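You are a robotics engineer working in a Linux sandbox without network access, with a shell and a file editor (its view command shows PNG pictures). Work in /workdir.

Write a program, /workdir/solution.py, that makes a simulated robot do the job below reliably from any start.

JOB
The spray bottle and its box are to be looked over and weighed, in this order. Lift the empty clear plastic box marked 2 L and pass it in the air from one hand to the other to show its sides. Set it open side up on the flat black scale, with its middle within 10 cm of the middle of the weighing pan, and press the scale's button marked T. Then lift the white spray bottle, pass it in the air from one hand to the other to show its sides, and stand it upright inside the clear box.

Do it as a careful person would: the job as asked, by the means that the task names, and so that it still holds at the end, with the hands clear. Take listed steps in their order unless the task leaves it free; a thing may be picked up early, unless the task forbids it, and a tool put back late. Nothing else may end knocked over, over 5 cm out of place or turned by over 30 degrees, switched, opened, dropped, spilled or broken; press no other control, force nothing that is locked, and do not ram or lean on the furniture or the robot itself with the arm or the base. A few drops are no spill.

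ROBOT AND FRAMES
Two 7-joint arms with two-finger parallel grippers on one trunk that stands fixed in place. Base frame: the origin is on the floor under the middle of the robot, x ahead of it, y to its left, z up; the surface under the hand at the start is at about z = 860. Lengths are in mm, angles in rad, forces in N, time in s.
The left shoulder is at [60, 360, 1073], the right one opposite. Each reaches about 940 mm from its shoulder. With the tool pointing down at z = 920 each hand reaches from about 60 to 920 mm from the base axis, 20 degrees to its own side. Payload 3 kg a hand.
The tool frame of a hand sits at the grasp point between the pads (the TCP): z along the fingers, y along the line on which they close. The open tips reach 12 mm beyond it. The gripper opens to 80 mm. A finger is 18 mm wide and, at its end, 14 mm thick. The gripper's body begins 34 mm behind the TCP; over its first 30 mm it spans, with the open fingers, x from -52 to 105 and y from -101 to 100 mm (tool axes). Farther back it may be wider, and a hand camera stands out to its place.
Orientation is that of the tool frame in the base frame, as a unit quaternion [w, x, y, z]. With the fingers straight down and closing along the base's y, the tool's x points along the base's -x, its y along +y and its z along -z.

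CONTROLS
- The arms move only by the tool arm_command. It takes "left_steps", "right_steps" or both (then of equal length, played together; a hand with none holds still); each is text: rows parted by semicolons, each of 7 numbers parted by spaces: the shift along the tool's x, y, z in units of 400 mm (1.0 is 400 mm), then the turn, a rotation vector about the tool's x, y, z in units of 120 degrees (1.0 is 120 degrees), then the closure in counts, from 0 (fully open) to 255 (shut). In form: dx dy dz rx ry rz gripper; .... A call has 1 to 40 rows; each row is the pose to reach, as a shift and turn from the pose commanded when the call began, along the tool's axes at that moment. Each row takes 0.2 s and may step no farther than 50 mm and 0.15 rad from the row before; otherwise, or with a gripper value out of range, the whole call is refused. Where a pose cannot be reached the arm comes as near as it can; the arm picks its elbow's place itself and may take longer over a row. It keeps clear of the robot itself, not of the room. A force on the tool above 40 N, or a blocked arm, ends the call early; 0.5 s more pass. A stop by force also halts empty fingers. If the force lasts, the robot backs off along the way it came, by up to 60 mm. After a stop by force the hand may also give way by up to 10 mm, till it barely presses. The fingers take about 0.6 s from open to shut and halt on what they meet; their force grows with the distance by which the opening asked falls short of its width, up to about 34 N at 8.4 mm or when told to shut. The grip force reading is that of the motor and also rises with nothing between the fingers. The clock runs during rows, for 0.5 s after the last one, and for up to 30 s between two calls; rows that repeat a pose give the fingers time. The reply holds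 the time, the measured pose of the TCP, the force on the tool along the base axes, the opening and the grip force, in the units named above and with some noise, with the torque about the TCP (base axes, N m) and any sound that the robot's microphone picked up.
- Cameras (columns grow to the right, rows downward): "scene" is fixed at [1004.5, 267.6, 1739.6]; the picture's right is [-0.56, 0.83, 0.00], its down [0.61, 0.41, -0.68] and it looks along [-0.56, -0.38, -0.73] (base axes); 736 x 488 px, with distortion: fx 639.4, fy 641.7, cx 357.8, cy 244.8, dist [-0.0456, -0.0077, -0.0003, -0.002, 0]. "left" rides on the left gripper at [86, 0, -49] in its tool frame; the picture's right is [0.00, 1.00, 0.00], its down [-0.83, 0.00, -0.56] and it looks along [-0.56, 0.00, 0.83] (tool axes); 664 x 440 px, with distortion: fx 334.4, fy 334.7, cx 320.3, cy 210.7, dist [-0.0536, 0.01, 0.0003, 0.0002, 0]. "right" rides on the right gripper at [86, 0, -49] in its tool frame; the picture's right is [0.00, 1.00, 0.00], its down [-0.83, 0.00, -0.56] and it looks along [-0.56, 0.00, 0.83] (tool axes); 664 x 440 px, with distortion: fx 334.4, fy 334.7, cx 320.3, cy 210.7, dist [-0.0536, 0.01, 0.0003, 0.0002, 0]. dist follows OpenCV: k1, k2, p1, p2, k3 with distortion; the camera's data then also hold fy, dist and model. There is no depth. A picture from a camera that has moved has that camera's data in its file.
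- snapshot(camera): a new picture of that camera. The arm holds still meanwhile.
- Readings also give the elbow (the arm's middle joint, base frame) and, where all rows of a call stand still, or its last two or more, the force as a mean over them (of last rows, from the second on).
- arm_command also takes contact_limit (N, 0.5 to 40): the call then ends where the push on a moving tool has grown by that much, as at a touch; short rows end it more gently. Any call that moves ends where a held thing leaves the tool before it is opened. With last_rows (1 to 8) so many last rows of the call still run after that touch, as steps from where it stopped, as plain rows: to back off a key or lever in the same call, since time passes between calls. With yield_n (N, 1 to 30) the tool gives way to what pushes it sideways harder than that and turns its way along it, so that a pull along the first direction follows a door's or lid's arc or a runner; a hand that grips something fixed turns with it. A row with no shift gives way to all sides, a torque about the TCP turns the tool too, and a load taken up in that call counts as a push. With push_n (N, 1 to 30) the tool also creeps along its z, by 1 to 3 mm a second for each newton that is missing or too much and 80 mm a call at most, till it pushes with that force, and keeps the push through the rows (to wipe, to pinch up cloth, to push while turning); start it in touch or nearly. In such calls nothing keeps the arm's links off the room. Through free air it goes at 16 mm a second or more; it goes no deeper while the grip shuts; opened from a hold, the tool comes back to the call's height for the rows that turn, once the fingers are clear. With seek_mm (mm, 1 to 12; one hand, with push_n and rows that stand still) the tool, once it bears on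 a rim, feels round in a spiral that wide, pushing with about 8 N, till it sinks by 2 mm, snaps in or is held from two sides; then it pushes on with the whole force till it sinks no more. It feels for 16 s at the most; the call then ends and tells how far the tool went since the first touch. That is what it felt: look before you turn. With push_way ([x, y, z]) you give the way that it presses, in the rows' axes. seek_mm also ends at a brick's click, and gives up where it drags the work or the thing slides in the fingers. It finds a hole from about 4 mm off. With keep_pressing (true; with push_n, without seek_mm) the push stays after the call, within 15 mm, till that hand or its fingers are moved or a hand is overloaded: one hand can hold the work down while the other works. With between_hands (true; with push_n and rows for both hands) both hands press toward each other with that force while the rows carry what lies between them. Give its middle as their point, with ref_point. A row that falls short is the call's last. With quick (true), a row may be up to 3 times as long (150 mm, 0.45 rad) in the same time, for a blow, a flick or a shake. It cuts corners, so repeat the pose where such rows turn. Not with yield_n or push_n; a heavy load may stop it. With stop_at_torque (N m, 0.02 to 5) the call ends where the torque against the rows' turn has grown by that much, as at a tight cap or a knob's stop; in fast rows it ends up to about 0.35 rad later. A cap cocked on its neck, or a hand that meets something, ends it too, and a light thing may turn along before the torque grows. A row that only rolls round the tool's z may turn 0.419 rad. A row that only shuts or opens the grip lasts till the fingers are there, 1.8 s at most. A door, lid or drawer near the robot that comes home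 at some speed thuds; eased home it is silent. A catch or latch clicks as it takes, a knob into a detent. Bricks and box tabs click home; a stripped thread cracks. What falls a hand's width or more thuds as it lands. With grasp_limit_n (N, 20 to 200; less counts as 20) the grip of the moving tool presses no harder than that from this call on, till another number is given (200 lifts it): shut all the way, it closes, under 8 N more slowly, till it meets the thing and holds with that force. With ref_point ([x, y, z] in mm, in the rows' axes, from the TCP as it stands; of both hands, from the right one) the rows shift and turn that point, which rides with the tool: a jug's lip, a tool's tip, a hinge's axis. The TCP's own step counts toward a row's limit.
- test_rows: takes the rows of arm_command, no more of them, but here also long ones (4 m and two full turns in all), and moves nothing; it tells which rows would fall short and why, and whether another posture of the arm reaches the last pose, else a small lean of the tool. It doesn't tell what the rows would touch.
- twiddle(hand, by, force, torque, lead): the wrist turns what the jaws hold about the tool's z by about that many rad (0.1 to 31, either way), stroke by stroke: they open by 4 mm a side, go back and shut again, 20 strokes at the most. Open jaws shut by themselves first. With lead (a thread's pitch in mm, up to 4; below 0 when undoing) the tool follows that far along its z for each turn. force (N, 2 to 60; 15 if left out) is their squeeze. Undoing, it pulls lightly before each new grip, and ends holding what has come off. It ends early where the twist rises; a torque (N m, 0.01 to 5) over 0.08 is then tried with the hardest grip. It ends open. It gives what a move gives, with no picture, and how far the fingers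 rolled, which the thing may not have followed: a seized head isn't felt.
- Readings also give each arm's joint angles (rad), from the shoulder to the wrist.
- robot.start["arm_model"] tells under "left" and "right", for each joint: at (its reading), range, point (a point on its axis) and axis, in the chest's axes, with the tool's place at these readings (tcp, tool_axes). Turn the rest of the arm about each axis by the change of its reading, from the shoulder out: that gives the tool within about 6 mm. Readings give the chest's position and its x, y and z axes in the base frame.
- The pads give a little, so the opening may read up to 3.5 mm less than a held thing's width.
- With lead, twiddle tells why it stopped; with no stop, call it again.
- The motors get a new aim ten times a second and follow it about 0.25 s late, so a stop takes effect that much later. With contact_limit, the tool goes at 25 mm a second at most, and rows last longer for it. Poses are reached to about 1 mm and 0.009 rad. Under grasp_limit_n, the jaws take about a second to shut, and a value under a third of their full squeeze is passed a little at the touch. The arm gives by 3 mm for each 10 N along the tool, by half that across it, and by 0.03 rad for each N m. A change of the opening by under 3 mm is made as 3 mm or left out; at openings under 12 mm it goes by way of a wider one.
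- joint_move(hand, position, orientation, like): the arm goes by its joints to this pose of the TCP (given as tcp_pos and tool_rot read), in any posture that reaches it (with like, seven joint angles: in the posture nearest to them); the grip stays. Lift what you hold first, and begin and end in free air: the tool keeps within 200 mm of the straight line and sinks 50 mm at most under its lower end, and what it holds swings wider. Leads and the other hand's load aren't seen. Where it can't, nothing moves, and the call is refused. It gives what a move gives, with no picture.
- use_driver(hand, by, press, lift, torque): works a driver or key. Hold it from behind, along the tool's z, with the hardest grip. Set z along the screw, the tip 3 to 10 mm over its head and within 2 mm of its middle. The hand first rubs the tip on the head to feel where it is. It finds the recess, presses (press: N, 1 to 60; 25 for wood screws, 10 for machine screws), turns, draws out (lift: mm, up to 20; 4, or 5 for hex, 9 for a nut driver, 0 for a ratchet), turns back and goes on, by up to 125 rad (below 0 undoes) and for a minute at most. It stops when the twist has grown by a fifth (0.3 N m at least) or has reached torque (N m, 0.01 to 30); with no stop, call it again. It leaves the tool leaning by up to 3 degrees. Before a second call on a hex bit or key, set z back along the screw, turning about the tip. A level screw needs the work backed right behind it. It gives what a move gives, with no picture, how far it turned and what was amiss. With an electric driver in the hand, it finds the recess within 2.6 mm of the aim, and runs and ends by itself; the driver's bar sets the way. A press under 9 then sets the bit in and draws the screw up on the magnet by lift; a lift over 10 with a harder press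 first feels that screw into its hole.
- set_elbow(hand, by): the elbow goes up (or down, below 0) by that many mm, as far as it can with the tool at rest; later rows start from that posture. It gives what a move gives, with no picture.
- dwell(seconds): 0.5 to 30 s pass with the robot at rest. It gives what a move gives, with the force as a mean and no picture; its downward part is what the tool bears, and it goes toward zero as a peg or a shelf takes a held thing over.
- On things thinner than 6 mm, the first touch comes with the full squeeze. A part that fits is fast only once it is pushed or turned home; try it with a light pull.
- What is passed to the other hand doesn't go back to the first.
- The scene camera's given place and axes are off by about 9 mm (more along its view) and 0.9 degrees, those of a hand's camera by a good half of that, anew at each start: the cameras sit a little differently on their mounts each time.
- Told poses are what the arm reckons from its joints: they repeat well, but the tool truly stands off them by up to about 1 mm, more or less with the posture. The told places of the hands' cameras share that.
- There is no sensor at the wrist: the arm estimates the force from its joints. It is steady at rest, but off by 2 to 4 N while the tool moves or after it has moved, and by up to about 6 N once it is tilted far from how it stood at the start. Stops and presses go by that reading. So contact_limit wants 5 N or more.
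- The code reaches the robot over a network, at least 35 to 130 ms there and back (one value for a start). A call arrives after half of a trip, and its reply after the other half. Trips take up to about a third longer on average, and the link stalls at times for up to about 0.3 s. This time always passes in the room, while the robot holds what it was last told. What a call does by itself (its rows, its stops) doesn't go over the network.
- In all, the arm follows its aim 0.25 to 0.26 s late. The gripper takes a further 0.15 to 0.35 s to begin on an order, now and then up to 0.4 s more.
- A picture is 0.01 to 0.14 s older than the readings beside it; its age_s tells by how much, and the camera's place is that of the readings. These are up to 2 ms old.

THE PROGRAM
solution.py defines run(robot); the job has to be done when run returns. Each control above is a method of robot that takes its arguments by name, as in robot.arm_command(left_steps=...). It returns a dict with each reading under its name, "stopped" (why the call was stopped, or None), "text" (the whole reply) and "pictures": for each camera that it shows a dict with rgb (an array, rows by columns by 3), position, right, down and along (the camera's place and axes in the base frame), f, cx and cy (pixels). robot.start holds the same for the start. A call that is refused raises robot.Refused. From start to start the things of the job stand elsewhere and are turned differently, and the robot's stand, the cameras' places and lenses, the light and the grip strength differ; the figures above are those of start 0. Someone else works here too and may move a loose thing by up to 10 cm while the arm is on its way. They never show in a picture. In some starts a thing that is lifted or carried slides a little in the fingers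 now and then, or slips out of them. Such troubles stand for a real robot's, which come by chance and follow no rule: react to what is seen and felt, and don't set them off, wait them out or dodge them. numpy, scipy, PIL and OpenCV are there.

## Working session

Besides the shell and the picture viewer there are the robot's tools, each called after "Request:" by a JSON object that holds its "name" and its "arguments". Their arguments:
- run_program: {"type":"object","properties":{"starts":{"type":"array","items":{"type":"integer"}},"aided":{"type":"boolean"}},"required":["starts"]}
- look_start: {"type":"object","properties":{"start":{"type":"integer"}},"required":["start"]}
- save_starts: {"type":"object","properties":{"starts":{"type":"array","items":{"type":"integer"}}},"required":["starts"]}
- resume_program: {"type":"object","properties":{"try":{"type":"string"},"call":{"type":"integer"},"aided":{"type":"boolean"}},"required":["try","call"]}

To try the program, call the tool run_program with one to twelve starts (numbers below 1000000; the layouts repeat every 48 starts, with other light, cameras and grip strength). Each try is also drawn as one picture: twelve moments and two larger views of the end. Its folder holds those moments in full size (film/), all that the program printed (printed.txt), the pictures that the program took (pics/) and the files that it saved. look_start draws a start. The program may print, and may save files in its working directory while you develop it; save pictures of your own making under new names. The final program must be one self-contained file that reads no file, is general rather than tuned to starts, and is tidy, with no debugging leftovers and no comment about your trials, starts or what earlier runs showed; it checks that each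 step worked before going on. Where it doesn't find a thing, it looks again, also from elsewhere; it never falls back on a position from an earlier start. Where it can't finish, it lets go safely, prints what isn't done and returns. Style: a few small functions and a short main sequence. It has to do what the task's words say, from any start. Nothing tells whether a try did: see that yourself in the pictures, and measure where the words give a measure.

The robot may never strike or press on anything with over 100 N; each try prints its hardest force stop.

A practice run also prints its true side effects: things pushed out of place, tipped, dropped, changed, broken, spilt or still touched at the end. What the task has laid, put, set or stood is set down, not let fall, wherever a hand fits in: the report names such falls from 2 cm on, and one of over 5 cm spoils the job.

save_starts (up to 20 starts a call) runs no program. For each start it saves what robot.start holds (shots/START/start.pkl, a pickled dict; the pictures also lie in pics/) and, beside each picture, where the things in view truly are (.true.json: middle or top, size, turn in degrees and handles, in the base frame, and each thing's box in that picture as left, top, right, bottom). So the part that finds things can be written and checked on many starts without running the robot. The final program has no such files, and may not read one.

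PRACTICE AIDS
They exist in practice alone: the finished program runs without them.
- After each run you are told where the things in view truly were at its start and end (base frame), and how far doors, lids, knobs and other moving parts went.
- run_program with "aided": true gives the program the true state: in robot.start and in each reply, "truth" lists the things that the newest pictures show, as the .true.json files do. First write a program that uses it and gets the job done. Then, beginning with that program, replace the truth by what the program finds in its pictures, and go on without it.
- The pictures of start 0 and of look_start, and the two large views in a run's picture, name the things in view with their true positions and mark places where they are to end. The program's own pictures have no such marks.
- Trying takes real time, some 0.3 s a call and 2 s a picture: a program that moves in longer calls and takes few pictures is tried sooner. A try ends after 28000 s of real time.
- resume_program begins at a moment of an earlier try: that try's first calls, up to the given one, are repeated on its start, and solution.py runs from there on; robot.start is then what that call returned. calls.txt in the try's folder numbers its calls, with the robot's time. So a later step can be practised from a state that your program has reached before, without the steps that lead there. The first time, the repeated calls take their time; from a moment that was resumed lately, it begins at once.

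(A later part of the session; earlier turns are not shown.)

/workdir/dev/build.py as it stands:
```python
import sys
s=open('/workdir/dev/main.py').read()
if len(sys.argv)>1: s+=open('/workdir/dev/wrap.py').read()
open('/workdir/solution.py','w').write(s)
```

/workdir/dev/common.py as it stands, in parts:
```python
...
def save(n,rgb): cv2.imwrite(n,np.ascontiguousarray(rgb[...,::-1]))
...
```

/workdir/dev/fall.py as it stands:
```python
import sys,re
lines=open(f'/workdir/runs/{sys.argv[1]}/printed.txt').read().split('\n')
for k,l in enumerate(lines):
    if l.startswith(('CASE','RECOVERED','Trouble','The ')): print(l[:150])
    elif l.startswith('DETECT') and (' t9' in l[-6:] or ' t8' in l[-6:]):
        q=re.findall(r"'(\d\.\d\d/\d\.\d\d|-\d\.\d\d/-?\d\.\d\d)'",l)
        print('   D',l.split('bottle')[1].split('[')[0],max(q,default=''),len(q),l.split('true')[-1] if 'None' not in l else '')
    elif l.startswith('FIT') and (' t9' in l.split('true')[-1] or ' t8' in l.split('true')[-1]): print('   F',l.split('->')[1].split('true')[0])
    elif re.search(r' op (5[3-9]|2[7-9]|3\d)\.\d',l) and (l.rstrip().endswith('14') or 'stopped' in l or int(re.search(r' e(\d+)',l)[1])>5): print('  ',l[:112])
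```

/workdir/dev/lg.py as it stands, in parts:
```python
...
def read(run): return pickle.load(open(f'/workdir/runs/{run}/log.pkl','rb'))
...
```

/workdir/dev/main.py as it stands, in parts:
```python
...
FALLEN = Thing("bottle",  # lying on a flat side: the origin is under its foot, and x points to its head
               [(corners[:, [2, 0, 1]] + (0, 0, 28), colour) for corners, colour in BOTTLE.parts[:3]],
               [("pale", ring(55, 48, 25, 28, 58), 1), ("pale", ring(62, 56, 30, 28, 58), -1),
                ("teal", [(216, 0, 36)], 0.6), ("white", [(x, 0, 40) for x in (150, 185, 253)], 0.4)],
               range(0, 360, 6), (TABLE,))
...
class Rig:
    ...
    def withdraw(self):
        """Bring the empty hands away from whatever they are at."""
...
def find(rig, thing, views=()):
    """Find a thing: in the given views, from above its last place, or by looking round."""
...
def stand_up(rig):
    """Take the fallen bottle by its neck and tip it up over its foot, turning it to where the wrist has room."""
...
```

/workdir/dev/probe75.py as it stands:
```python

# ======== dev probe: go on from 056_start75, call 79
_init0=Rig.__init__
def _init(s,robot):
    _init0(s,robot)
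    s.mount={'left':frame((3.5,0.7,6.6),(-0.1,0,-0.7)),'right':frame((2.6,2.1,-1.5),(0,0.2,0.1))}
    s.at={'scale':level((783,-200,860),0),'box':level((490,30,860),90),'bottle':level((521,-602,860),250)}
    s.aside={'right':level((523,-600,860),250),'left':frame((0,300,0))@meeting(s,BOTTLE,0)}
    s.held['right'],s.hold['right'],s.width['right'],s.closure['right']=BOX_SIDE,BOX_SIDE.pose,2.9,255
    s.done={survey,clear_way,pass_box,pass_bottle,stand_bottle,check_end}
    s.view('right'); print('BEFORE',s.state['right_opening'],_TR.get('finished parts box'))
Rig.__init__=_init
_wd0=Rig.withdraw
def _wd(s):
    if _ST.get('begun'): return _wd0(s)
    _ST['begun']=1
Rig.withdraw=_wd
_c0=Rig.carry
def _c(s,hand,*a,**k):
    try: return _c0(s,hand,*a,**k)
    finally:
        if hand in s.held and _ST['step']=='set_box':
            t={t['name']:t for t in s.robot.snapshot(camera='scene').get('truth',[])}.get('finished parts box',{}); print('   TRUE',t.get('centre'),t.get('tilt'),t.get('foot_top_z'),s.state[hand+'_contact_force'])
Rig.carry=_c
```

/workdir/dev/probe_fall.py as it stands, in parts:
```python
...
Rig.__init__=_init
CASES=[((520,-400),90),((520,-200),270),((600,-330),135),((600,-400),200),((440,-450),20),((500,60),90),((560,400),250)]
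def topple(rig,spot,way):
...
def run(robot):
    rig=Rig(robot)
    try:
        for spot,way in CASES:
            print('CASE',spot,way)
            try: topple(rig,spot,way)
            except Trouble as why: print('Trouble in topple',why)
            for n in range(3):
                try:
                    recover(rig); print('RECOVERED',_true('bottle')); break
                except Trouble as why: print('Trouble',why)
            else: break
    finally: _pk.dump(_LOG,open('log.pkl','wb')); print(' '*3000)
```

```bash
cd /workdir; cut -c1-170 runs/058_start75/printed.txt | grep -v '^ *$' | sed 's/ q [-0-9. ]*  / /; s/ q [-0-9. ]* \([0-9]*\) stopped/ lim \1 stopped/' | grep -v '^FIT' | cut -c1-125 | head -60
```

```text
BEFORE 3.0 {'name': 'finished parts box', 'centre': [490.0, 26.0, 979.0], 'size': [251.0, 171.0, 82.0], 'yaw': -90.0, 'tilt':
STEP set_box
  l 157.8 [ 613   28 1248] e1/0.2 Fz 0.2 op 80.0 
  r 163.2 [ 501  -67 1001] e1/0.2 Fz 0.0 op 16.3 q 0.3 -0.0 0.3 2.4 -0.1 0.6 -1.0 14 
   TRUE [538.0, -35.0, 931.0] 37 [845.0, 1016.0] [0.6, 1.3, 0.0]
Trouble while trying to set the box on the scale: the box has tipped in the right hand
  l 165.6 [ 596   49 1365] e0/0.3 Fz 0.4 op 80.0 
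  l 169.0 [ 439  369 1300] e1/0.3 Fz -0.2 op 80.0 
  r 173.9 [422  -4 964] e1/0.3 Fz -2.3 op 9.1 q 0.4 -0.0 0.4 2.4 -0.3 0.6 -0.6 30 
   TRUE [483.0, 23.0, 917.0] 18 [852.0, 983.0] [1.5, -0.7, -2.3]
  r 176.9 [422  -4 923] e17/0.7 Fz 0.0 op 3.6 lim 6 stopped in row 12 (right hand): TOUCH
   TRUE [492.0, 23.0, 902.0] 1 [859.0, 944.0] [0.6, 0.6, 0.0]
  r 179.8 [423  -4 922] e1/0.4 Fz 0.4 op 80.0 
  r 182.2 [ 400   -5 1040] e1/0.4 Fz -1.2 op 80.0 
  r 184.8 [ 401   -5 1271] e3/0.4 Fz -0.7 op 80.0 
  r 188.7 [ 439 -370 1300] e1/0.2 Fz 1.4 op 80.0 
STEP set_box
  r 192.7 [ 397   -4 1269] e1/0.1 Fz 0.4 op 80.0 
  l 192.7 [ 415  240 1247] e1/0.1 Fz 1.1 op 80.0 
  r 195.4 [ 396   -6 1034] e2/0.3 Fz -0.1 op 80.0 
  l 195.4 [ 415  240 1247] e1/0.2 Fz 1.2 op 80.0 
  r 197.2 [410  -6 971] e2/0.3 Fz -0.4 op 80.0 
  l 197.2 [ 415  240 1247] e1/0.2 Fz 1.0 op 80.0 
DETECT v4 box None ['0.28/0.28', '0.39/0.39', '0.00/0.00', '0.23/0.23', '0.00/0.00', '0.19/0.19', '0.00/0.00', '0.00/0.00', '
  l 200.6 [ 408  261 1365] e1/0.2 Fz 0.9 op 80.0 
  r 202.9 [ 387   -5 1089] e1/0.3 Fz 0.3 op 80.0 
  l 206.3 [ 439  370 1300] e1/0.3 Fz 1.1 op 80.0 
  r 208.8 [ 387   -6 1270] e1/0.3 Fz -0.6 op 80.0 
  r 212.8 [ 439 -371 1300] e1/0.3 Fz -0.2 op 80.0 
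  l 215.7 [ 421   66 1320] e1/0.2 Fz 2.3 op 80.0 
DETECT v5 box (490 23 860 y90 t0.0) ['0.73/0.73', '0.27/0.27', '0.29/0.29', '0.27/0.27', '0.00/0.00', '0.17/0.17', '0.41/0.34
  r 220.8 [ 395  -12 1269] e1/0.2 Fz -1.2 op 80.0 
  l 220.8 [ 490  247 1247] e1/0.3 Fz 0.7 op 80.0 
  r 223.5 [ 395  -13 1035] e1/0.2 Fz 0.9 op 80.0 
  l 223.5 [ 490  247 1247] e1/0.3 Fz 2.2 op 80.0 
  r 225.3 [408 -13 971] e1/0.2 Fz 0.8 op 80.0 
  l 225.3 [ 490  247 1247] e1/0.3 Fz 1.7 op 80.0 
  r 228.3 [411  -8 917] e2/0.3 Fz -0.2 op 80.0 q 0.4 0.1 0.4 2.5 -0.4 0.5 -0.3 14 
  r 230.5 [412  -7 918] e1/0.3 Fz 2.9 op 2.9 
  r 232.7 [411  -7 962] e1/0.3 Fz -2.4 op 6.8 
   TRUE [479.0, 17.0, 922.0] 12 [863.0, 982.0] [2.0, -0.1, -2.4]
Trouble while trying to set the box on the scale: the box has tipped in the right hand
  l 235.1 [ 490  268 1365] e1/0.3 Fz 1.0 op 80.0 
  l 239.1 [ 439  370 1300] e1/0.3 Fz 2.1 op 80.0 
  r 240.6 [421  -6 962] e2/0.2 Fz -1.1 op 6.8 q 0.4 -0.0 0.4 2.4 -0.3 0.6 -0.6 30 
   TRUE [486.0, 25.0, 924.0] 11 [865.0, 982.0] [-0.7, -0.7, -1.1]
  r 243.6 [422  -6 922] e16/0.3 Fz -2.0 op 3.2 lim 6 stopped in row 12 (right hand): TOUCH
   TRUE [492.0, 25.0, 902.0] 1 [860.0, 944.0] [1.5, 0.1, -2.0]
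  r 245.8 [422  -5 922] e1/0.1 Fz -1.4 op 80.0 
  r 248.2 [ 399   -6 1040] e1/0.1 Fz 0.2 op 80.0 
  r 250.7 [ 400   -6 1271] e1/0.1 Fz -0.5 op 80.0 
  r 254.7 [ 441 -370 1300] e1/0.3 Fz 0.0 op 80.0 
STEP set_box
  r 258.6 [ 398   -6 1270] e1/0.5 Fz -0.6 op 80.0 
  l 258.6 [ 414  241 1247] e1/0.5 Fz 0.6 op 80.0 
  r 261.3 [ 397   -5 1036] e1/0.4 Fz 0.7 op 80.0 
  l 261.3 [ 414  241 1247] e1/0.5 Fz 1.5 op 80.0 
  r 263.2 [410  -5 972] e1/0.4 Fz 1.0 op 80.0 
  l 263.2 [ 414  241 1247] e1/0.5 Fz 1.6 op 80.0 
  r 266.4 [420 -11 918] e0/0.3 Fz 0.5 op 80.0 q 0.4 0.1 0.3 2.5 -0.4 0.5 -0.5 14 
```

```bash
cd /workdir && cp dev/main.py dev/main_v15.py && python3 dev/build.py dev && cat dev/faults.py >> solution.py; diff dev/main_v12.py dev/main.py
```

```text
148a149,153
> FALLEN = Thing("bottle",  # lying on a flat side: the origin is under its foot, and x points to its head
>                [(corners[:, [2, 0, 1]] + (0, 0, 28), colour) for corners, colour in BOTTLE.parts[:3]],
>                [("pale", ring(55, 48, 25, 28, 58), 1), ("pale", ring(62, 56, 30, 28, 58), -1),
>                 ("teal", [(216, 0, 36)], 0.6), ("white", [(x, 0, 40) for x in (150, 185, 253)], 0.4)],
>                range(0, 360, 6), (TABLE,))
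160a166
> NECK = Grasp(FALLEN, tool((182, 0, 27)), (24, 44), HEAD_PLAY)
408c414
<         self.lost = []   # things that slipped out and have to be looked for
---
>         self.lost = []   # names of things that slipped out and have to be looked for
436c442
<                 self.lost.append(self.held.pop(hand).thing)
---
>                 self.lost.append(self.held.pop(hand).thing.name)
536c542
<     """Find a standing thing: in the given views, from above its last place, or by looking round."""
---
>     """Find a thing: in the given views, from above its last place, or by looking round."""
544c550
<     raise Trouble(f"the {thing.name} is not to be seen standing anywhere")
---
>     raise Trouble(f"the {thing.name} is not to be seen anywhere")
638c644
<     """Take what the hand holds to a goal on the table, over the box if that is in the way."""
---
>     """Take the bottle to a goal on the table, over the box if that is in the way."""
641c647
<     crosses = rig.held[hand].thing is BOTTLE and gaps.min() < np.clip(gaps[0] - 5, 100, 200)
---
>     crosses = gaps.min() < np.clip(gaps[0] - 5, 100, 200)
662a669,681
> def stand_up(rig):
>     """Take the fallen bottle by its neck and tip it up over its foot, turning it to where the wrist has room."""
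>     find(rig, FALLEN)
>     hand = "left" if rig.at["bottle"][1, 3] > 0 else "right"
>     rig.jaws(hand, 56)
>     pick(rig, hand, lambda: (NECK, rig.at["bottle"]))
>     turn = -30 * SIDE[hand] - wrist(hand, rig.at["bottle"])[1]
>     for share in np.linspace(0.25, 1, 6):
>         pose = rig.at["bottle"] @ level((0, 0, 4), turn * share) @ frame(turn=(0, -90 * share, 0))
>         rig.carry(hand, pose, 12)
>     set_down(rig, hand, pose)
> 
> 
715c734,737
<     hold_at(rig, "right", raised(box_place(rig), 70), watch)
---
>     start, over = rig.carried("right"), raised(box_place(rig), 70)
>     for share in (0.25, 0.5, 0.75, 1):  # in gentle legs, since a box that tips in the fingers reaches the table
>         rig.carry("right", between("right", start, over, share), contact_limit=14)
>     hold_at(rig, "right", over, watch)
804,805c826,833
<         in_front = grasp.thing is BOX or near(rig.carried(hand), meeting(rig, BOTTLE), 60, 20)
<         put_down(rig, hand, meeting(rig, grasp.thing, 0) if in_front else rig.aside[hand])
---
>         if grasp is NECK:
>             set_down(rig, hand, rig.at["bottle"])
>         elif grasp.thing is BOX:
>             rig.carry(hand, meeting(rig, BOX, LOW), contact_limit=30)
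>             set_down(rig, hand, meeting(rig, BOX, 0))
>         else:
>             in_front = near(rig.carried(hand), meeting(rig, BOTTLE), 60, 20)
>             put_down(rig, hand, meeting(rig, BOTTLE, 0) if in_front else rig.aside[hand])
810c838
<     """Free the hands and find again what has slipped out."""
---
>     """Free the hands and find again what has slipped out; the bottle may have fallen over."""
812,814c840,848
<     while rig.lost:
<         find(rig, rig.lost[-1])
<         rig.lost.pop()
---
>     if "box" in rig.lost:
>         find(rig, BOX)
>     if "bottle" in rig.lost:
>         try:
>             find(rig, BOTTLE)
>         except Trouble:
>             stand_up(rig)
>             find(rig, BOTTLE)
>     rig.lost.clear()
```

Request:
{"name": "run_program", "arguments": {"starts": [75,76], "aided": true}}

```text
start 75: the program ran to its end; ended at 596 s after 282 calls; force stops 0; side effects: none; picture: runs/059_start75/film.png
truly, at the start (base frame, mm): finished parts box middle [454.0, 239.0, 901.0], turned -92.0 degrees; bench scale pan top [783.0, -200.0, 878.0], turned -90.0 degrees; bench scale tare button middle [679.0, -255.0, 879.0], slid to -0.0 (shut 0.0, open 2.0); spray bottle middle [521.0, -275.0, 995.0], turned -159.0 degrees; tray top [454.0, 239.0, 864.0], turned -92.0 degrees; spray bottle trigger middle [556.0, -262.0, 1085.0], turned to -0.0 degrees (shut 0.0, open 20.0); filament scrap middle [683.0, -328.0, 861.0], turned -60.0 degrees; index card middle [680.0, 235.0, 861.0], turned -94.0 degrees; printed peg middle [670.0, 105.0, 875.0], turned -90.0 degrees; printer file button middle [752.0, -494.0, 889.0], slid to -0.0 (shut 0.0, open 2.0); thick printed peg middle [655.0, 55.0, 875.0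], turned -90.0 degrees; bench scale middle [765.0, -200.0, 869.0], turned -90.0 degrees; print head middle [891.0, -501.0, 1080.0], slid to 90.0 (shut 0.0, open 100.0); printer heat button middle [752.0, -526.0, 889.0], slid to -0.0 (shut 0.0, open 2.0); printed base plate middle [785.0, 215.0, 866.0], turned -86.0 degrees; index card middle [685.0, 385.0, 861.0], turned -87.0 degrees
truly, at the end (base frame, mm): finished parts box middle [790.0, -169.0, 919.0], turned -55.0 degrees; bench scale pan top [783.0, -200.0, 878.0], turned -90.0 degrees; bench scale tare button middle [679.0, -255.0, 879.0], slid to -0.0 (shut 0.0, open 2.0); spray bottle middle [779.0, -153.0, 1017.0], turned 134.0 degrees; tray top [790.0, -169.0, 882.0], turned -55.0 degrees
truly, parts that move: bench scale tare button slides from 0 (shut) to 2 (open) mm: -0 at the start, -0 to 2 on the way, -0 at the end; spray bottle trigger turns from 0 (shut) to 20 (open) degrees: -0 at the start, -0 to -0 on the way, -0 at the end; printer file button slides from 0 (shut) to 2 (open) mm: -0 at the start, -0 to -0 on the way, -0 at the end; print head slides from 0 (shut) to 100 (open) mm: 90 at the start, 90 to 90 on the way, 90 at the end; printer heat button slides from 0 (shut) to 2 (open) mm: -0 at the start, -0 to -0 on the way, -0 at the end; printer print button slides from 0 (shut) to 2 (open) mm: -0 at the start, -0 to -0 on the way, -0 at the end; print bed slides from -32 (shut) to 32 (open) mm: 0 at the start, 0 to 0 on the way, 0 at the end; printer spool turns from 0 (shut) to 360 (open) degrees: -0 at the start, -0 to -0 on the way, -0 at the end

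start 76: the program ran to its end; ended at 321 s after 150 calls; force stops 0; side effects: none; picture: runs/059_start76/film.png
truly, at the start (base frame, mm): finished parts box middle [582.0, 277.0, 901.0], turned 85.0 degrees; bench scale pan top [833.0, -150.0, 878.0], turned -90.0 degrees; bench scale tare button middle [729.0, -205.0, 879.0], slid to -0.0 (shut 0.0, open 2.0); spray bottle middle [495.0, -245.0, 995.0], turned -109.0 degrees; tray top [582.0, 277.0, 864.0], turned 85.0 degrees; spray bottle trigger middle [507.0, -210.0, 1085.0], turned to -0.0 degrees (shut 0.0, open 20.0); thick printed peg middle [705.0, 105.0, 875.0], turned -90.0 degrees; printed peg middle [720.0, 155.0, 875.0], turned -90.0 degrees; index card middle [730.0, 285.0, 861.0], turned -94.0 degrees; filament scrap middle [733.0, -278.0, 861.0], turned -60.0 degrees; printed hook middle [731.0, 34.0, 864.0], turned -140.0 degrees; bench scale middle [815.0, -150.0, 869.0], turned -90.0 degrees; printed hook middle [801.0, 121.0, 864.0], turned -65.0 degrees; printed test cube middle [810.0, 15.0, 870.0], turned -75.0 degrees; printed base plate middle [835.0, 265.0, 866.0], turned -86.0 degrees
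truly, at the end (base frame, mm): finished parts box middle [839.0, -117.0, 919.0], turned 125.0 degrees; bench scale pan top [833.0, -150.0, 878.0], turned -90.0 degrees; bench scale tare button middle [729.0, -205.0, 879.0], slid to -0.0 (shut 0.0, open 2.0); spray bottle middle [828.0, -102.0, 1017.0], turned 133.0 degrees; tray top [839.0, -117.0, 882.0], turned 125.0 degrees
truly, parts that move: bench scale tare button slides from 0 (shut) to 2 (open) mm: -0 at the start, -0 to 2 on the way, -0 at the end; spray bottle trigger turns from 0 (shut) to 20 (open) degrees: -0 at the start, -0 to -0 on the way, -0 at the end; print head slides from 0 (shut) to 100 (open) mm: 90 at the start, 90 to 90 on the way, 90 at the end; print bed slides from -32 (shut) to 32 (open) mm: 0 at the start, 0 to 0 on the way, 0 at the end; printer carriage slides from -55 (shut) to 30 (open) mm: 0 at the start, 0 to 0 on the way, 0 at the end; printer spool turns from 0 (shut) to 360 (open) degrees: -0 at the start, -0 to -0 on the way, -0 at the end; printer power switch turns from -11 (shut) to 11 (open) degrees: -11 at the start, -11 to -11 on the way, -11 at the end; bent steel tab turns from -20 (shut) to 70 (open) degrees: 40 at the start, 40 to 40 on the way, 40 at the end
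```

```bash
cd /workdir && python3 - <<'E'
s=open('dev/main.py').read()
def sub(a,b):
    global s
    assert s.count(a)==1,a
    s=s.replace(a,b)
sub('def stand_up(rig):','def stand_up(rig, hand):')
sub('''    hand = "left" if rig.at["bottle"][1, 3] > 0 else "right"
''','')
sub('''            stand_up(rig)
''','''            stand_up(rig, "left" if pass_bottle in rig.done else "right")
''')
open('dev/main.py','w').write(s)
p=open('dev/probe_fall.py').read()
p=p.replace("CASES=[((520,-400),90),((520,-200),270),((600,-330),135),((600,-400),200),((440,-450),20),((500,60),90),((560,400),250)]","CASES=[((530,-40),90,'right'),((530,-60),270,'left'),((560,-80),180,'left')]")
p=p.replace("for spot,way in CASES:","for spot,way,hand in CASES:\n            rig.done={pass_bottle} if hand=='left' else set()")
open('dev/probe_fall2.py','w').write(p)
E
cp dev/main.py dev/main_v16.py; python3 dev/build.py dev && cat dev/probe_fall2.py >> solution.py
```

```text
(no output)
```

Request:
{"name": "resume_program", "arguments": {"try": "052_start270", "call": 89, "aided": true}}

```text
start 270: the program ran to its end; ended at 522 s after 228 calls; force stops 0; side effects: spray tipped; spray on the floor; picture: runs/060_start270/film.png
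truly, at the start (base frame, mm): finished parts box middle [480.0, 172.0, 901.0], turned -170.0 degrees; bench scale pan top [783.0, -200.0, 878.0], turned -90.0 degrees; bench scale tare button middle [679.0, -255.0, 879.0], slid to -0.0 (shut 0.0, open 2.0); spray bottle middle [516.0, -271.0, 995.0], turned 141.0 degrees; tray top [480.0, 172.0, 864.0], turned -170.0 degrees; spray bottle trigger middle [544.0, -294.0, 1085.0], turned to -0.0 degrees (shut 0.0, open 20.0); printed peg middle [670.0, 105.0, 875.0], turned -90.0 degrees; index card middle [680.0, 235.0, 861.0], turned -94.0 degrees; thick printed peg middle [655.0, 55.0, 875.0], turned -90.0 degrees; printed base plate middle [785.0, 215.0, 866.0], turned -86.0 degrees; printed hook middle [751.0, 71.0, 864.0], turned -65.0 degrees; index card middle [685.0, 385.0, 861.0], turned -87.0 degrees; printed hook middle [681.0, -16.0, 864.0], turned -140.0 degrees; filament scrap middle [683.0, -328.0, 861.0], turned -60.0 degrees; printed test cube middle [760.0, -35.0, 870.0], turned -75.0 degrees; print head middle [891.0, -501.0, 1080.0], slid to 90.0 (shut 0.0, open 100.0)
truly, at the end (base frame, mm): finished parts box middle [786.0, -168.0, 919.0], turned -53.0 degrees; bench scale pan top [783.0, -200.0, 878.0], turned -90.0 degrees; bench scale tare button middle [679.0, -255.0, 879.0], slid to -0.0 (shut 0.0, open 2.0); spray bottle middle [472.0, -12.0, 27.0], turned 150.0 degrees; tray top [786.0, -168.0, 882.0], turned -53.0 degrees
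truly, parts that move: bench scale tare button slides from 0 (shut) to 2 (open) mm: -0 at the start, -0 to -0 on the way, -0 at the end; spray bottle trigger turns from 0 (shut) to 20 (open) degrees: -0 at the start, -0 to -0 on the way, -0 at the end; print head slides from 0 (shut) to 100 (open) mm: 90 at the start, 90 to 90 on the way, 90 at the end; printer power switch turns from -11 (shut) to 11 (open) degrees: -11 at the start, -11 to -11 on the way, -11 at the end; printer print button slides from 0 (shut) to 2 (open) mm: -0 at the start, -0 to -0 on the way, -0 at the end; printer heat button slides from 0 (shut) to 2 (open) mm: -0 at the start, -0 to -0 on the way, -0 at the end; printer file button slides from 0 (shut) to 2 (open) mm: -0 at the start, -0 to -0 on the way, -0 at the end; print bed slides from -32 (shut) to 32 (open) mm: 0 at the start, 0 to 0 on the way, 0 at the end
```

```bash
cd /workdir; python3 dev/fall.py 060_start270 | cut -c1-130; python3 -c "
from PIL import Image
Image.open('runs/060_start270/film.png').crop((0,0,1280,600)).save('out/b.png')"
```

```text
CASE (530, -40) 90
   D  None  0.27/0.27 8 
   D  None  0.15/0.32 8 
   D  None  0.10/0.18 8 
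   D  (471 2 860 y76 t0.0)  0.80/0.80 4  [501.0, 136.0, 887.0] y-14.0 t91
     r 247.8 [ 504  151 1274] e30/4.8 Fz 1.2 op 55.8 q 0.8 0.7 0.2 0.5 -0.1 2.0 -0.4  
   F  (474 6 860 y77 t0.0) q0.79/0.36 
   F  (472 4 860 y76 t0.0) q0.79/0.21 
   F  (471 4 860 y76 t0.0) q0.75/0.15 
     r 255.8 [515 179 887] e1/0.4 Fz 0.7 op 55.8 q 0.8 0.7 0.1 1.5 -0.1 0.9 -0.4 14 
     r 274.7 [ 483  -21 1046] e12/0.5 Fz -5.7 op 31.0 q -0.3 0.3 0.6 2.2 1.3 1.5 -2.4 6 stopped in row 4 (right han
RECOVERED true [471.0, -4.0, 995.0] y24.0 t0
CASE (530, -60) 270
Trouble in topple the right hand did not get to its place
RECOVERED true [471.0, -4.0, 995.0] y24.0 t0
CASE (560, -80) 180
   D  None  0.29/0.29 8 
   D  None  0.13/0.19 8 
   D  None  0.10/0.14 8 
   D  None  0.26/0.26 4 
   D  None  0.25/0.24 4 
   D  None  0.26/0.31 4 
Trouble the bottle is not to be seen anywhere
   D  None  0.18/0.18 8 
   D  None  0.14/0.08 8 
   D  None  0.13/0.04 8 
   D  None  0.36/0.24 4 
   D  None  0.26/0.23 4 
   D  None  0.27/0.33 4 
Trouble the bottle is not to be seen anywhere
   D  None  0.19/0.19 8 
   D  None  0.13/0.07 8 
   D  None  0.08/0.11 8 
   D  None  0.27/0.25 4 
   D  None  0.25/0.24 4 
   D  None  0.27/0.28 4 
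Trouble the bottle is not to be seen anywhere
```

View /workdir/out/b.png

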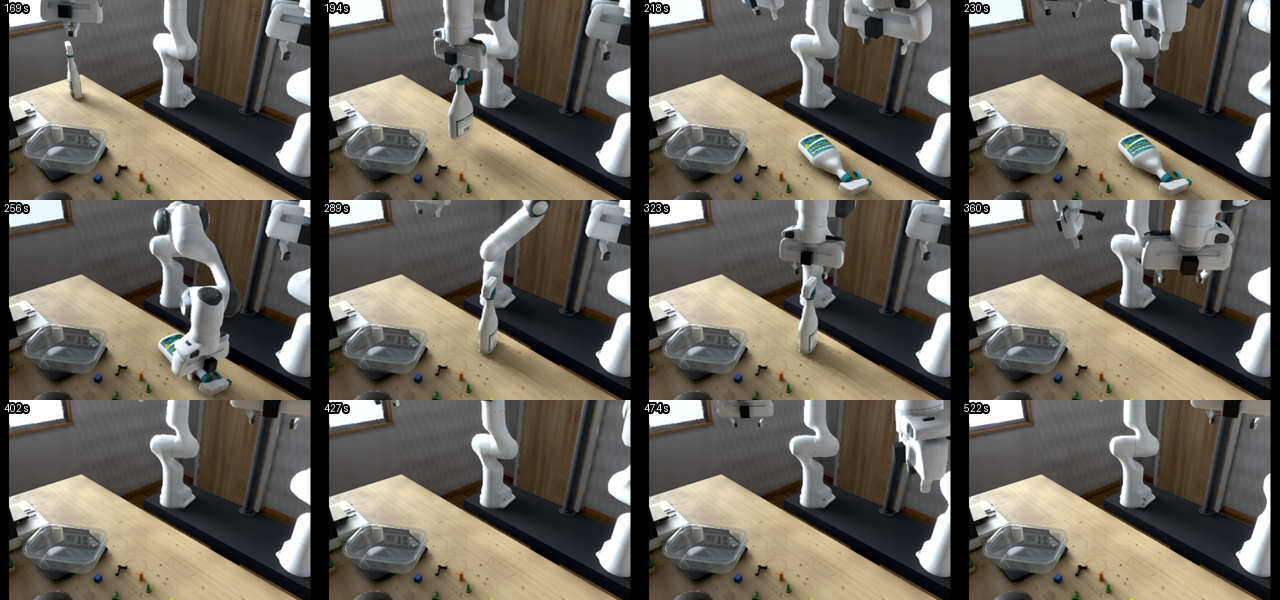

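```bash
cd /workdir && awk '/RECOVERED/{n++} n==1' runs/060_start270/printed.txt | cut -c1-135 | head -16; echo; awk '/RECOVERED/{exit} {print}' runs/060_start270/printed.txt | cut -c1-110 | tail -9
```

```text
RECOVERED true [471.0, -4.0, 995.0] y24.0 t0
CASE (530, -60) 270
  r 300.1 [ 464 -112 1278] e1/0.8 Fz 0.1 op 79.9 q 0.1 -0.3 0.4 1.8 0.1 1.6 -2.0  
  r 303.3 [ 471  -73 1275] e71/37.7 Fz -0.1 op 79.9 q 1.6 -0.3 -0.9 1.7 -0.2 1.6 -2.1  
FIT v24 bottle (476 -3 860 y-157 t0.0) -> (475 -3 860 y-156 t0.0) q0.74/0.74 true [471.0, -4.0, 995.0] y24.0 t0 ERR [ 0.8 -0.5  0. ]
  r 304.2 [ 472  -72 1275] e85/37.5 Fz 1.2 op 79.9 q 1.6 -0.3 -0.9 1.7 -0.2 1.6 -2.1  
FIT v25 bottle (475 -3 860 y-156 t0.0) -> (475 -3 860 y-155 t0.0) q0.74/0.74 true [471.0, -4.0, 995.0] y24.0 t0 ERR [ 0.7 -0.6 -0. ]
  r 305.1 [ 471  -72 1275] e134/37.5 Fz 1.1 op 79.9 q 1.6 -0.3 -0.9 1.7 -0.2 1.6 -2.1  
FIT v26 bottle (475 -3 860 y-155 t0.0) -> (475 -3 860 y-155 t0.0) q0.74/0.74 true [471.0, -4.0, 995.0] y24.0 t0 ERR [ 0.8 -0.4 -0. ]
  r 306.0 [ 471  -72 1274] e182/38.8 Fz 0.9 op 79.9 q 1.6 -0.3 -0.9 1.7 -0.2 1.6 -2.1 14 
Trouble in topple the right hand did not get to its place
  l 309.2 [ 441  371 1300] e1/0.2 Fz -2.3 op 79.9 q 0.2 -0.5 -0.1 2.0 -0.1 1.7 0.1  
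  r 314.2 [ 446 -318 1303] e8/2.7 Fz 1.2 op 79.9 q 0.9 -0.6 -0.5 2.0 -0.3 1.7 -0.1  
  r 315.7 [ 440 -369 1301] e1/0.3 Fz 1.2 op 79.9 q 0.7 -0.6 -0.5 2.0 -0.3 1.7 0.3  

  r 274.7 [ 483  -21 1046] e12/0.5 Fz -5.7 op 31.0 q -0.3 0.3 0.6 2.2 1.3 1.5 -2.4 6 stopped in row 4 (right h
  r 276.8 [ 483  -21 1046] e0/0.4 Fz 0.6 op 79.9 q -0.3 0.3 0.6 2.2 1.3 1.5 -2.4  
  r 279.2 [ 532 -121 1056] e2/0.4 Fz 0.2 op 79.9 q -0.4 0.4 0.5 2.0 1.2 1.7 -2.4  
  r 281.7 [ 581 -219 1067] e2/0.5 Fz -0.6 op 79.9 q -0.5 0.5 0.4 1.8 1.0 1.9 -2.3  
  r 284.3 [ 581 -220 1269] e2/0.4 Fz 0.1 op 79.9 q -0.5 0.3 0.4 1.7 1.3 2.1 -2.0  
  r 289.3 [ 454 -359 1296] e4/0.5 Fz 0.4 op 79.9 q -1.1 -0.8 0.6 2.0 0.5 1.7 -0.7  
  r 290.4 [ 440 -369 1300] e1/0.5 Fz 0.9 op 79.9 q -1.1 -0.8 0.7 2.0 0.4 1.8 -0.5  
  l 293.6 [ 410   48 1319] e2/0.6 Fz 0.3 op 79.9 q 0.5 -0.0 0.2 1.4 0.0 2.0 0.1  
DETECT v23 bottle (476 -3 860 y-157 t0.0) ['0.75/0.75', '0.27/0.27', '0.75/0.75', '0.75/0.75', '0.56/0.56', '0
```

```bash
cd /workdir && python3 - <<'E'
s=open('dev/main.py').read()
def sub(a,b):
    global s
    assert s.count(a)==1,a
    s=s.replace(a,b)
sub('''    find(rig, FALLEN)
''','''    find(rig, FALLEN)
    rig.withdraw()
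''')
sub('''    rig.lost.clear()
''','''    rig.lost.clear()
    rig.withdraw()
''')
open('dev/main.py','w').write(s)
p=open('dev/probe_fall2.py').read()
p=p.replace(",((560,-80),180,'left')]",",((540,120),100,'left')]")
open('dev/probe_fall2.py','w').write(p)
E
cp dev/main.py dev/main_v16.py; python3 dev/build.py dev && cat dev/probe_fall2.py >> solution.py
```

```text
(no output)
```

Request:
{"name": "resume_program", "arguments": {"try": "052_start270", "call": 89, "aided": true}}

```text
start 270: the program crashed; ended at 458 s after 168 calls; force stops 0; side effects: spray tipped; picture: runs/061_start270/film.png
truly, at the start (base frame, mm): finished parts box middle [480.0, 172.0, 901.0], turned -170.0 degrees; bench scale pan top [783.0, -200.0, 878.0], turned -90.0 degrees; bench scale tare button middle [679.0, -255.0, 879.0], slid to -0.0 (shut 0.0, open 2.0); spray bottle middle [516.0, -271.0, 995.0], turned 141.0 degrees; tray top [480.0, 172.0, 864.0], turned -170.0 degrees; spray bottle trigger middle [544.0, -294.0, 1085.0], turned to -0.0 degrees (shut 0.0, open 20.0); printed peg middle [670.0, 105.0, 875.0], turned -90.0 degrees; index card middle [680.0, 235.0, 861.0], turned -94.0 degrees; thick printed peg middle [655.0, 55.0, 875.0], turned -90.0 degrees; printed base plate middle [785.0, 215.0, 866.0], turned -86.0 degrees; printed hook middle [751.0, 71.0, 864.0], turned -65.0 degrees; index card middle [685.0, 385.0, 861.0], turned -87.0 degrees; printed hook middle [681.0, -16.0, 864.0], turned -140.0 degrees; filament scrap middle [683.0, -328.0, 861.0], turned -60.0 degrees; printed test cube middle [760.0, -35.0, 870.0], turned -75.0 degrees; print head middle [891.0, -501.0, 1080.0], slid to 90.0 (shut 0.0, open 100.0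)
truly, at the end (base frame, mm): finished parts box middle [786.0, -168.0, 919.0], turned -53.0 degrees; bench scale pan top [783.0, -200.0, 878.0], turned -90.0 degrees; bench scale tare button middle [679.0, -255.0, 879.0], slid to -0.0 (shut 0.0, open 2.0); spray bottle middle [431.0, -226.0, 887.0], turned -12.0 degrees; tray top [786.0, -168.0, 882.0], turned -53.0 degrees; spray bottle trigger middle [377.0, -307.0, 885.0], turned to -0.0 degrees (shut 0.0, open 20.0)
truly, parts that move: bench scale tare button slides from 0 (shut) to 2 (open) mm: -0 at the start, -0 to -0 on the way, -0 at the end; spray bottle trigger turns from 0 (shut) to 20 (open) degrees: -0 at the start, -0 to -0 on the way, -0 at the end; print head slides from 0 (shut) to 100 (open) mm: 90 at the start, 90 to 90 on the way, 90 at the end; printer power switch turns from -11 (shut) to 11 (open) degrees: -11 at the start, -11 to -11 on the way, -11 at the end; printer print button slides from 0 (shut) to 2 (open) mm: -0 at the start, -0 to -0 on the way, -0 at the end; printer heat button slides from 0 (shut) to 2 (open) mm: -0 at the start, -0 to -0 on the way, -0 at the end; printer file button slides from 0 (shut) to 2 (open) mm: -0 at the start, -0 to -0 on the way, -0 at the end; print bed slides from -32 (shut) to 32 (open) mm: 0 at the start, 0 to 0 on the way, 0 at the end
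                                                                                                                                                                                                                                   
Traceback (most recent call last):
  File "solution.py", line 844, in recover
    find(rig, BOTTLE)
    ~~~~^^^^^^^^^^^^^
  File "solution.py", line 550, in find
    raise Trouble(f"the {thing.name} is not to be seen anywhere")
<run_path>.Trouble: the bottle is not to be seen anywhere

During handling of the above exception, another exception occurred:

Traceback (most recent call last):
  File "solution.py", line 966, in run
    recover(rig); print('RECOVERED',_true('bottle')); break
    ~~~~~~~^^^^^
  File "solution.py", line 846, in recover
    stand_up(rig, "left" if pass_bottle in rig.done else "right")
    ~~~~~~~~^^^^^^^^^^^^^^^^^^^^^^^^^^^^^^^^^^^^^^^^^^^^^^^^^^^^^
  File "solution.py", line 674, in stand_up
    pick(rig, hand, lambda: (NECK, rig.at["bottle"]))
    ~~~~^^^^^^^^^^^^^^^^^^^^^^^^^^^^^^^^^^^^^^^^^^^^^
  File "solution.py", line 612, in pick
    rig.close_on(hand, grasp, rig.at[name])
    ~~~~~~~~~~~~^^^^^^^^^^^^^^^^^^^^^^^^^^^
  File "solution.py", line 474, in close_on
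    self.move({hand: pose @ grasp.pose}, 15, [hand], contact_limit=14)
    ~~~~~~~~~^^^^^^^^^^^^^^^^^^^^^^^^^^^^^^^^^^^^^^^^^^^^^^^^^^^^^^^^^
  File "solution.py", line 460, in move
    if not all(self.send(paths, **options) for paths in calls) and "contact_limit" not in options:
           ~~~^^^^^^^^^^^^^^^^^^^^^^^^^^^^^^^^^^^^^^^^^^^^^^^^
  File "solution.py", line 460, in <genexpr>
    if not all(self.send(paths, **options) for paths in calls) and "contact_limit" not in options:
               ~~~~~~~~~^^^^^^^^^^^^^^^^^^
  File "solution.py", line 891, in _send
    try: return _send0(s,paths,**o)
                ~~~~~~^^^^^^^^^^^^^
  File "solution.py", line 435, in send
    self.state.update(self.robot.arm_command(**options))
                      ~~~~~~~~~~~~~~~~~~~~~~^^^^^^^^^^^
Refused: row 1 steps farther than a row can; nothing moved
```

```bash
cd /workdir && python3 dev/fall.py 061_start270 | grep -v '^   [DF]  None\|^   F' | cut -c1-130; python3 dev/build.py; md5sum solution.py; awk 'length>120' solution.py | wc -l
```

```text
CASE (530, -40) 90
   D  (483 2 860 y79 t0.0)  0.80/0.80 4  [508.0, 137.0, 887.0] y-11.0 t91
     r 251.6 [ 514  151 1271] e30/3.9 Fz -0.1 op 55.4 q 0.8 0.7 0.0 0.5 -0.0 1.9 -0.5  
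     r 259.6 [518 181 887] e2/0.3 Fz 0.9 op 55.4 q 0.9 0.7 0.0 1.5 -0.0 0.9 -0.5 14 
     r 277.8 [ 493  -21 1046] e13/0.5 Fz -3.2 op 31.0 q -0.1 0.3 0.4 2.1 1.4 1.6 -2.4 6 stopped in row 3 (right han
RECOVERED true [479.0, 2.0, 995.0] y23.0 t0
CASE (530, -60) 270
   D  (491 -105 860 y-86 t0.0)  0.82/0.82 4  [499.0, -241.0, 887.0] y4.0 t91
     l 381.2 [ 493 -164 1271] e123/16.1 Fz -0.1 op 56.1 q 0.8 0.7 0.2 0.6 -0.2 1.9 -0.3  
     l 389.2 [ 503 -290  887] e2/0.1 Fz -2.0 op 56.1 q 0.8 1.0 0.2 0.9 -0.2 1.2 -0.4 14 
Trouble the bottle slipped out of the left hand
   D  (463 -99 860 y-102 t0.0)  0.77/0.77 4  [431.0, -226.0, 887.0] y-12.0 t91
     l 455.6 [ 425 -216 1272] e61/9.4 Fz -0.9 op 56.1 q -2.0 -0.8 2.5 0.4 0.5 2.0 -0.7  
     l 456.6 [ 424 -220 1253] e252/9.0 Fz -2.1 op 56.1 q -2.0 -0.9 2.3 0.2 0.8 2.1 -0.7  
     l 457.5 [ 425 -219 1252] e315/9.0 Fz -2.6 op 56.1 q -2.0 -0.9 2.3 0.2 0.8 2.1 -0.7  
     l 458.4 [ 425 -219 1252] e287/6.7 Fz -2.4 op 56.1 q -2.0 -0.9 2.3 0.2 0.8 2.1 -0.7 14 
     l 458.4 [ 425 -219 1252] e369/8.7 Fz -2.4 op 56.1 q -2.0 -0.9 2.3 0.2 0.8 2.1 -0.7 14 
6a81947e318089031b32af78d9c3be2c  solution.py
0
```

```bash
cd /workdir; awk '/ 381.2 /{f=1} f{print} /Trouble/{if(f) exit}' runs/061_start270/printed.txt | grep -v '^FIT' | cut -c1-140
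```

```text
  l 381.2 [ 493 -164 1271] e123/16.1 Fz -0.1 op 56.1 q 0.8 0.7 0.2 0.6 -0.2 1.9 -0.3  
  l 384.3 [ 503 -288 1007] e2/0.2 Fz -0.8 op 56.1 q 0.9 1.0 0.3 0.8 -0.2 1.4 -0.5  
  l 386.2 [ 504 -287  943] e1/0.2 Fz -0.5 op 56.1 q 0.8 1.0 0.3 0.9 -0.2 1.3 -0.4  
  l 389.2 [ 503 -290  887] e2/0.1 Fz -2.0 op 56.1 q 0.8 1.0 0.2 0.9 -0.2 1.2 -0.4 14 
  l 391.0 [ 503 -290  888] e2/0.2 Fz -1.5 op 31.0 q 0.8 1.0 0.2 0.9 -0.2 1.2 -0.4  
  l 393.2 [ 504 -291  933] e2/0.3 Fz -6.8 op 31.0 q 0.8 1.0 0.3 0.9 -0.2 1.3 -0.5  
  l 395.4 [ 477 -266  960] e2/0.3 Fz -5.0 op 31.0 q 0.5 0.7 0.5 1.6 -0.1 0.7 -0.7  
  l 397.6 [ 467 -238  994] e2/0.4 Fz -5.1 op 31.0 q 0.2 0.6 0.8 1.8 0.1 0.5 -1.0  
  l 399.9 [ 465 -202 1021] e2/0.4 Fz -0.8 op 0.0 q -0.2 0.7 1.2 2.0 0.3 0.4 -1.4  stopped in row 8 (left hand): the held thing left the tool
Trouble the bottle slipped out of the left hand
```

```bash
cd /workdir && md5sum solution.py && wc -l solution.py && python3 -c "import ast;ast.parse(open('solution.py').read());print('ok')" && ls
```

```text
6a81947e318089031b32af78d9c3be2c  solution.py
875 solution.py
ok
__pycache__
dev
out
pics
runs
shots
solution.py
start0
```

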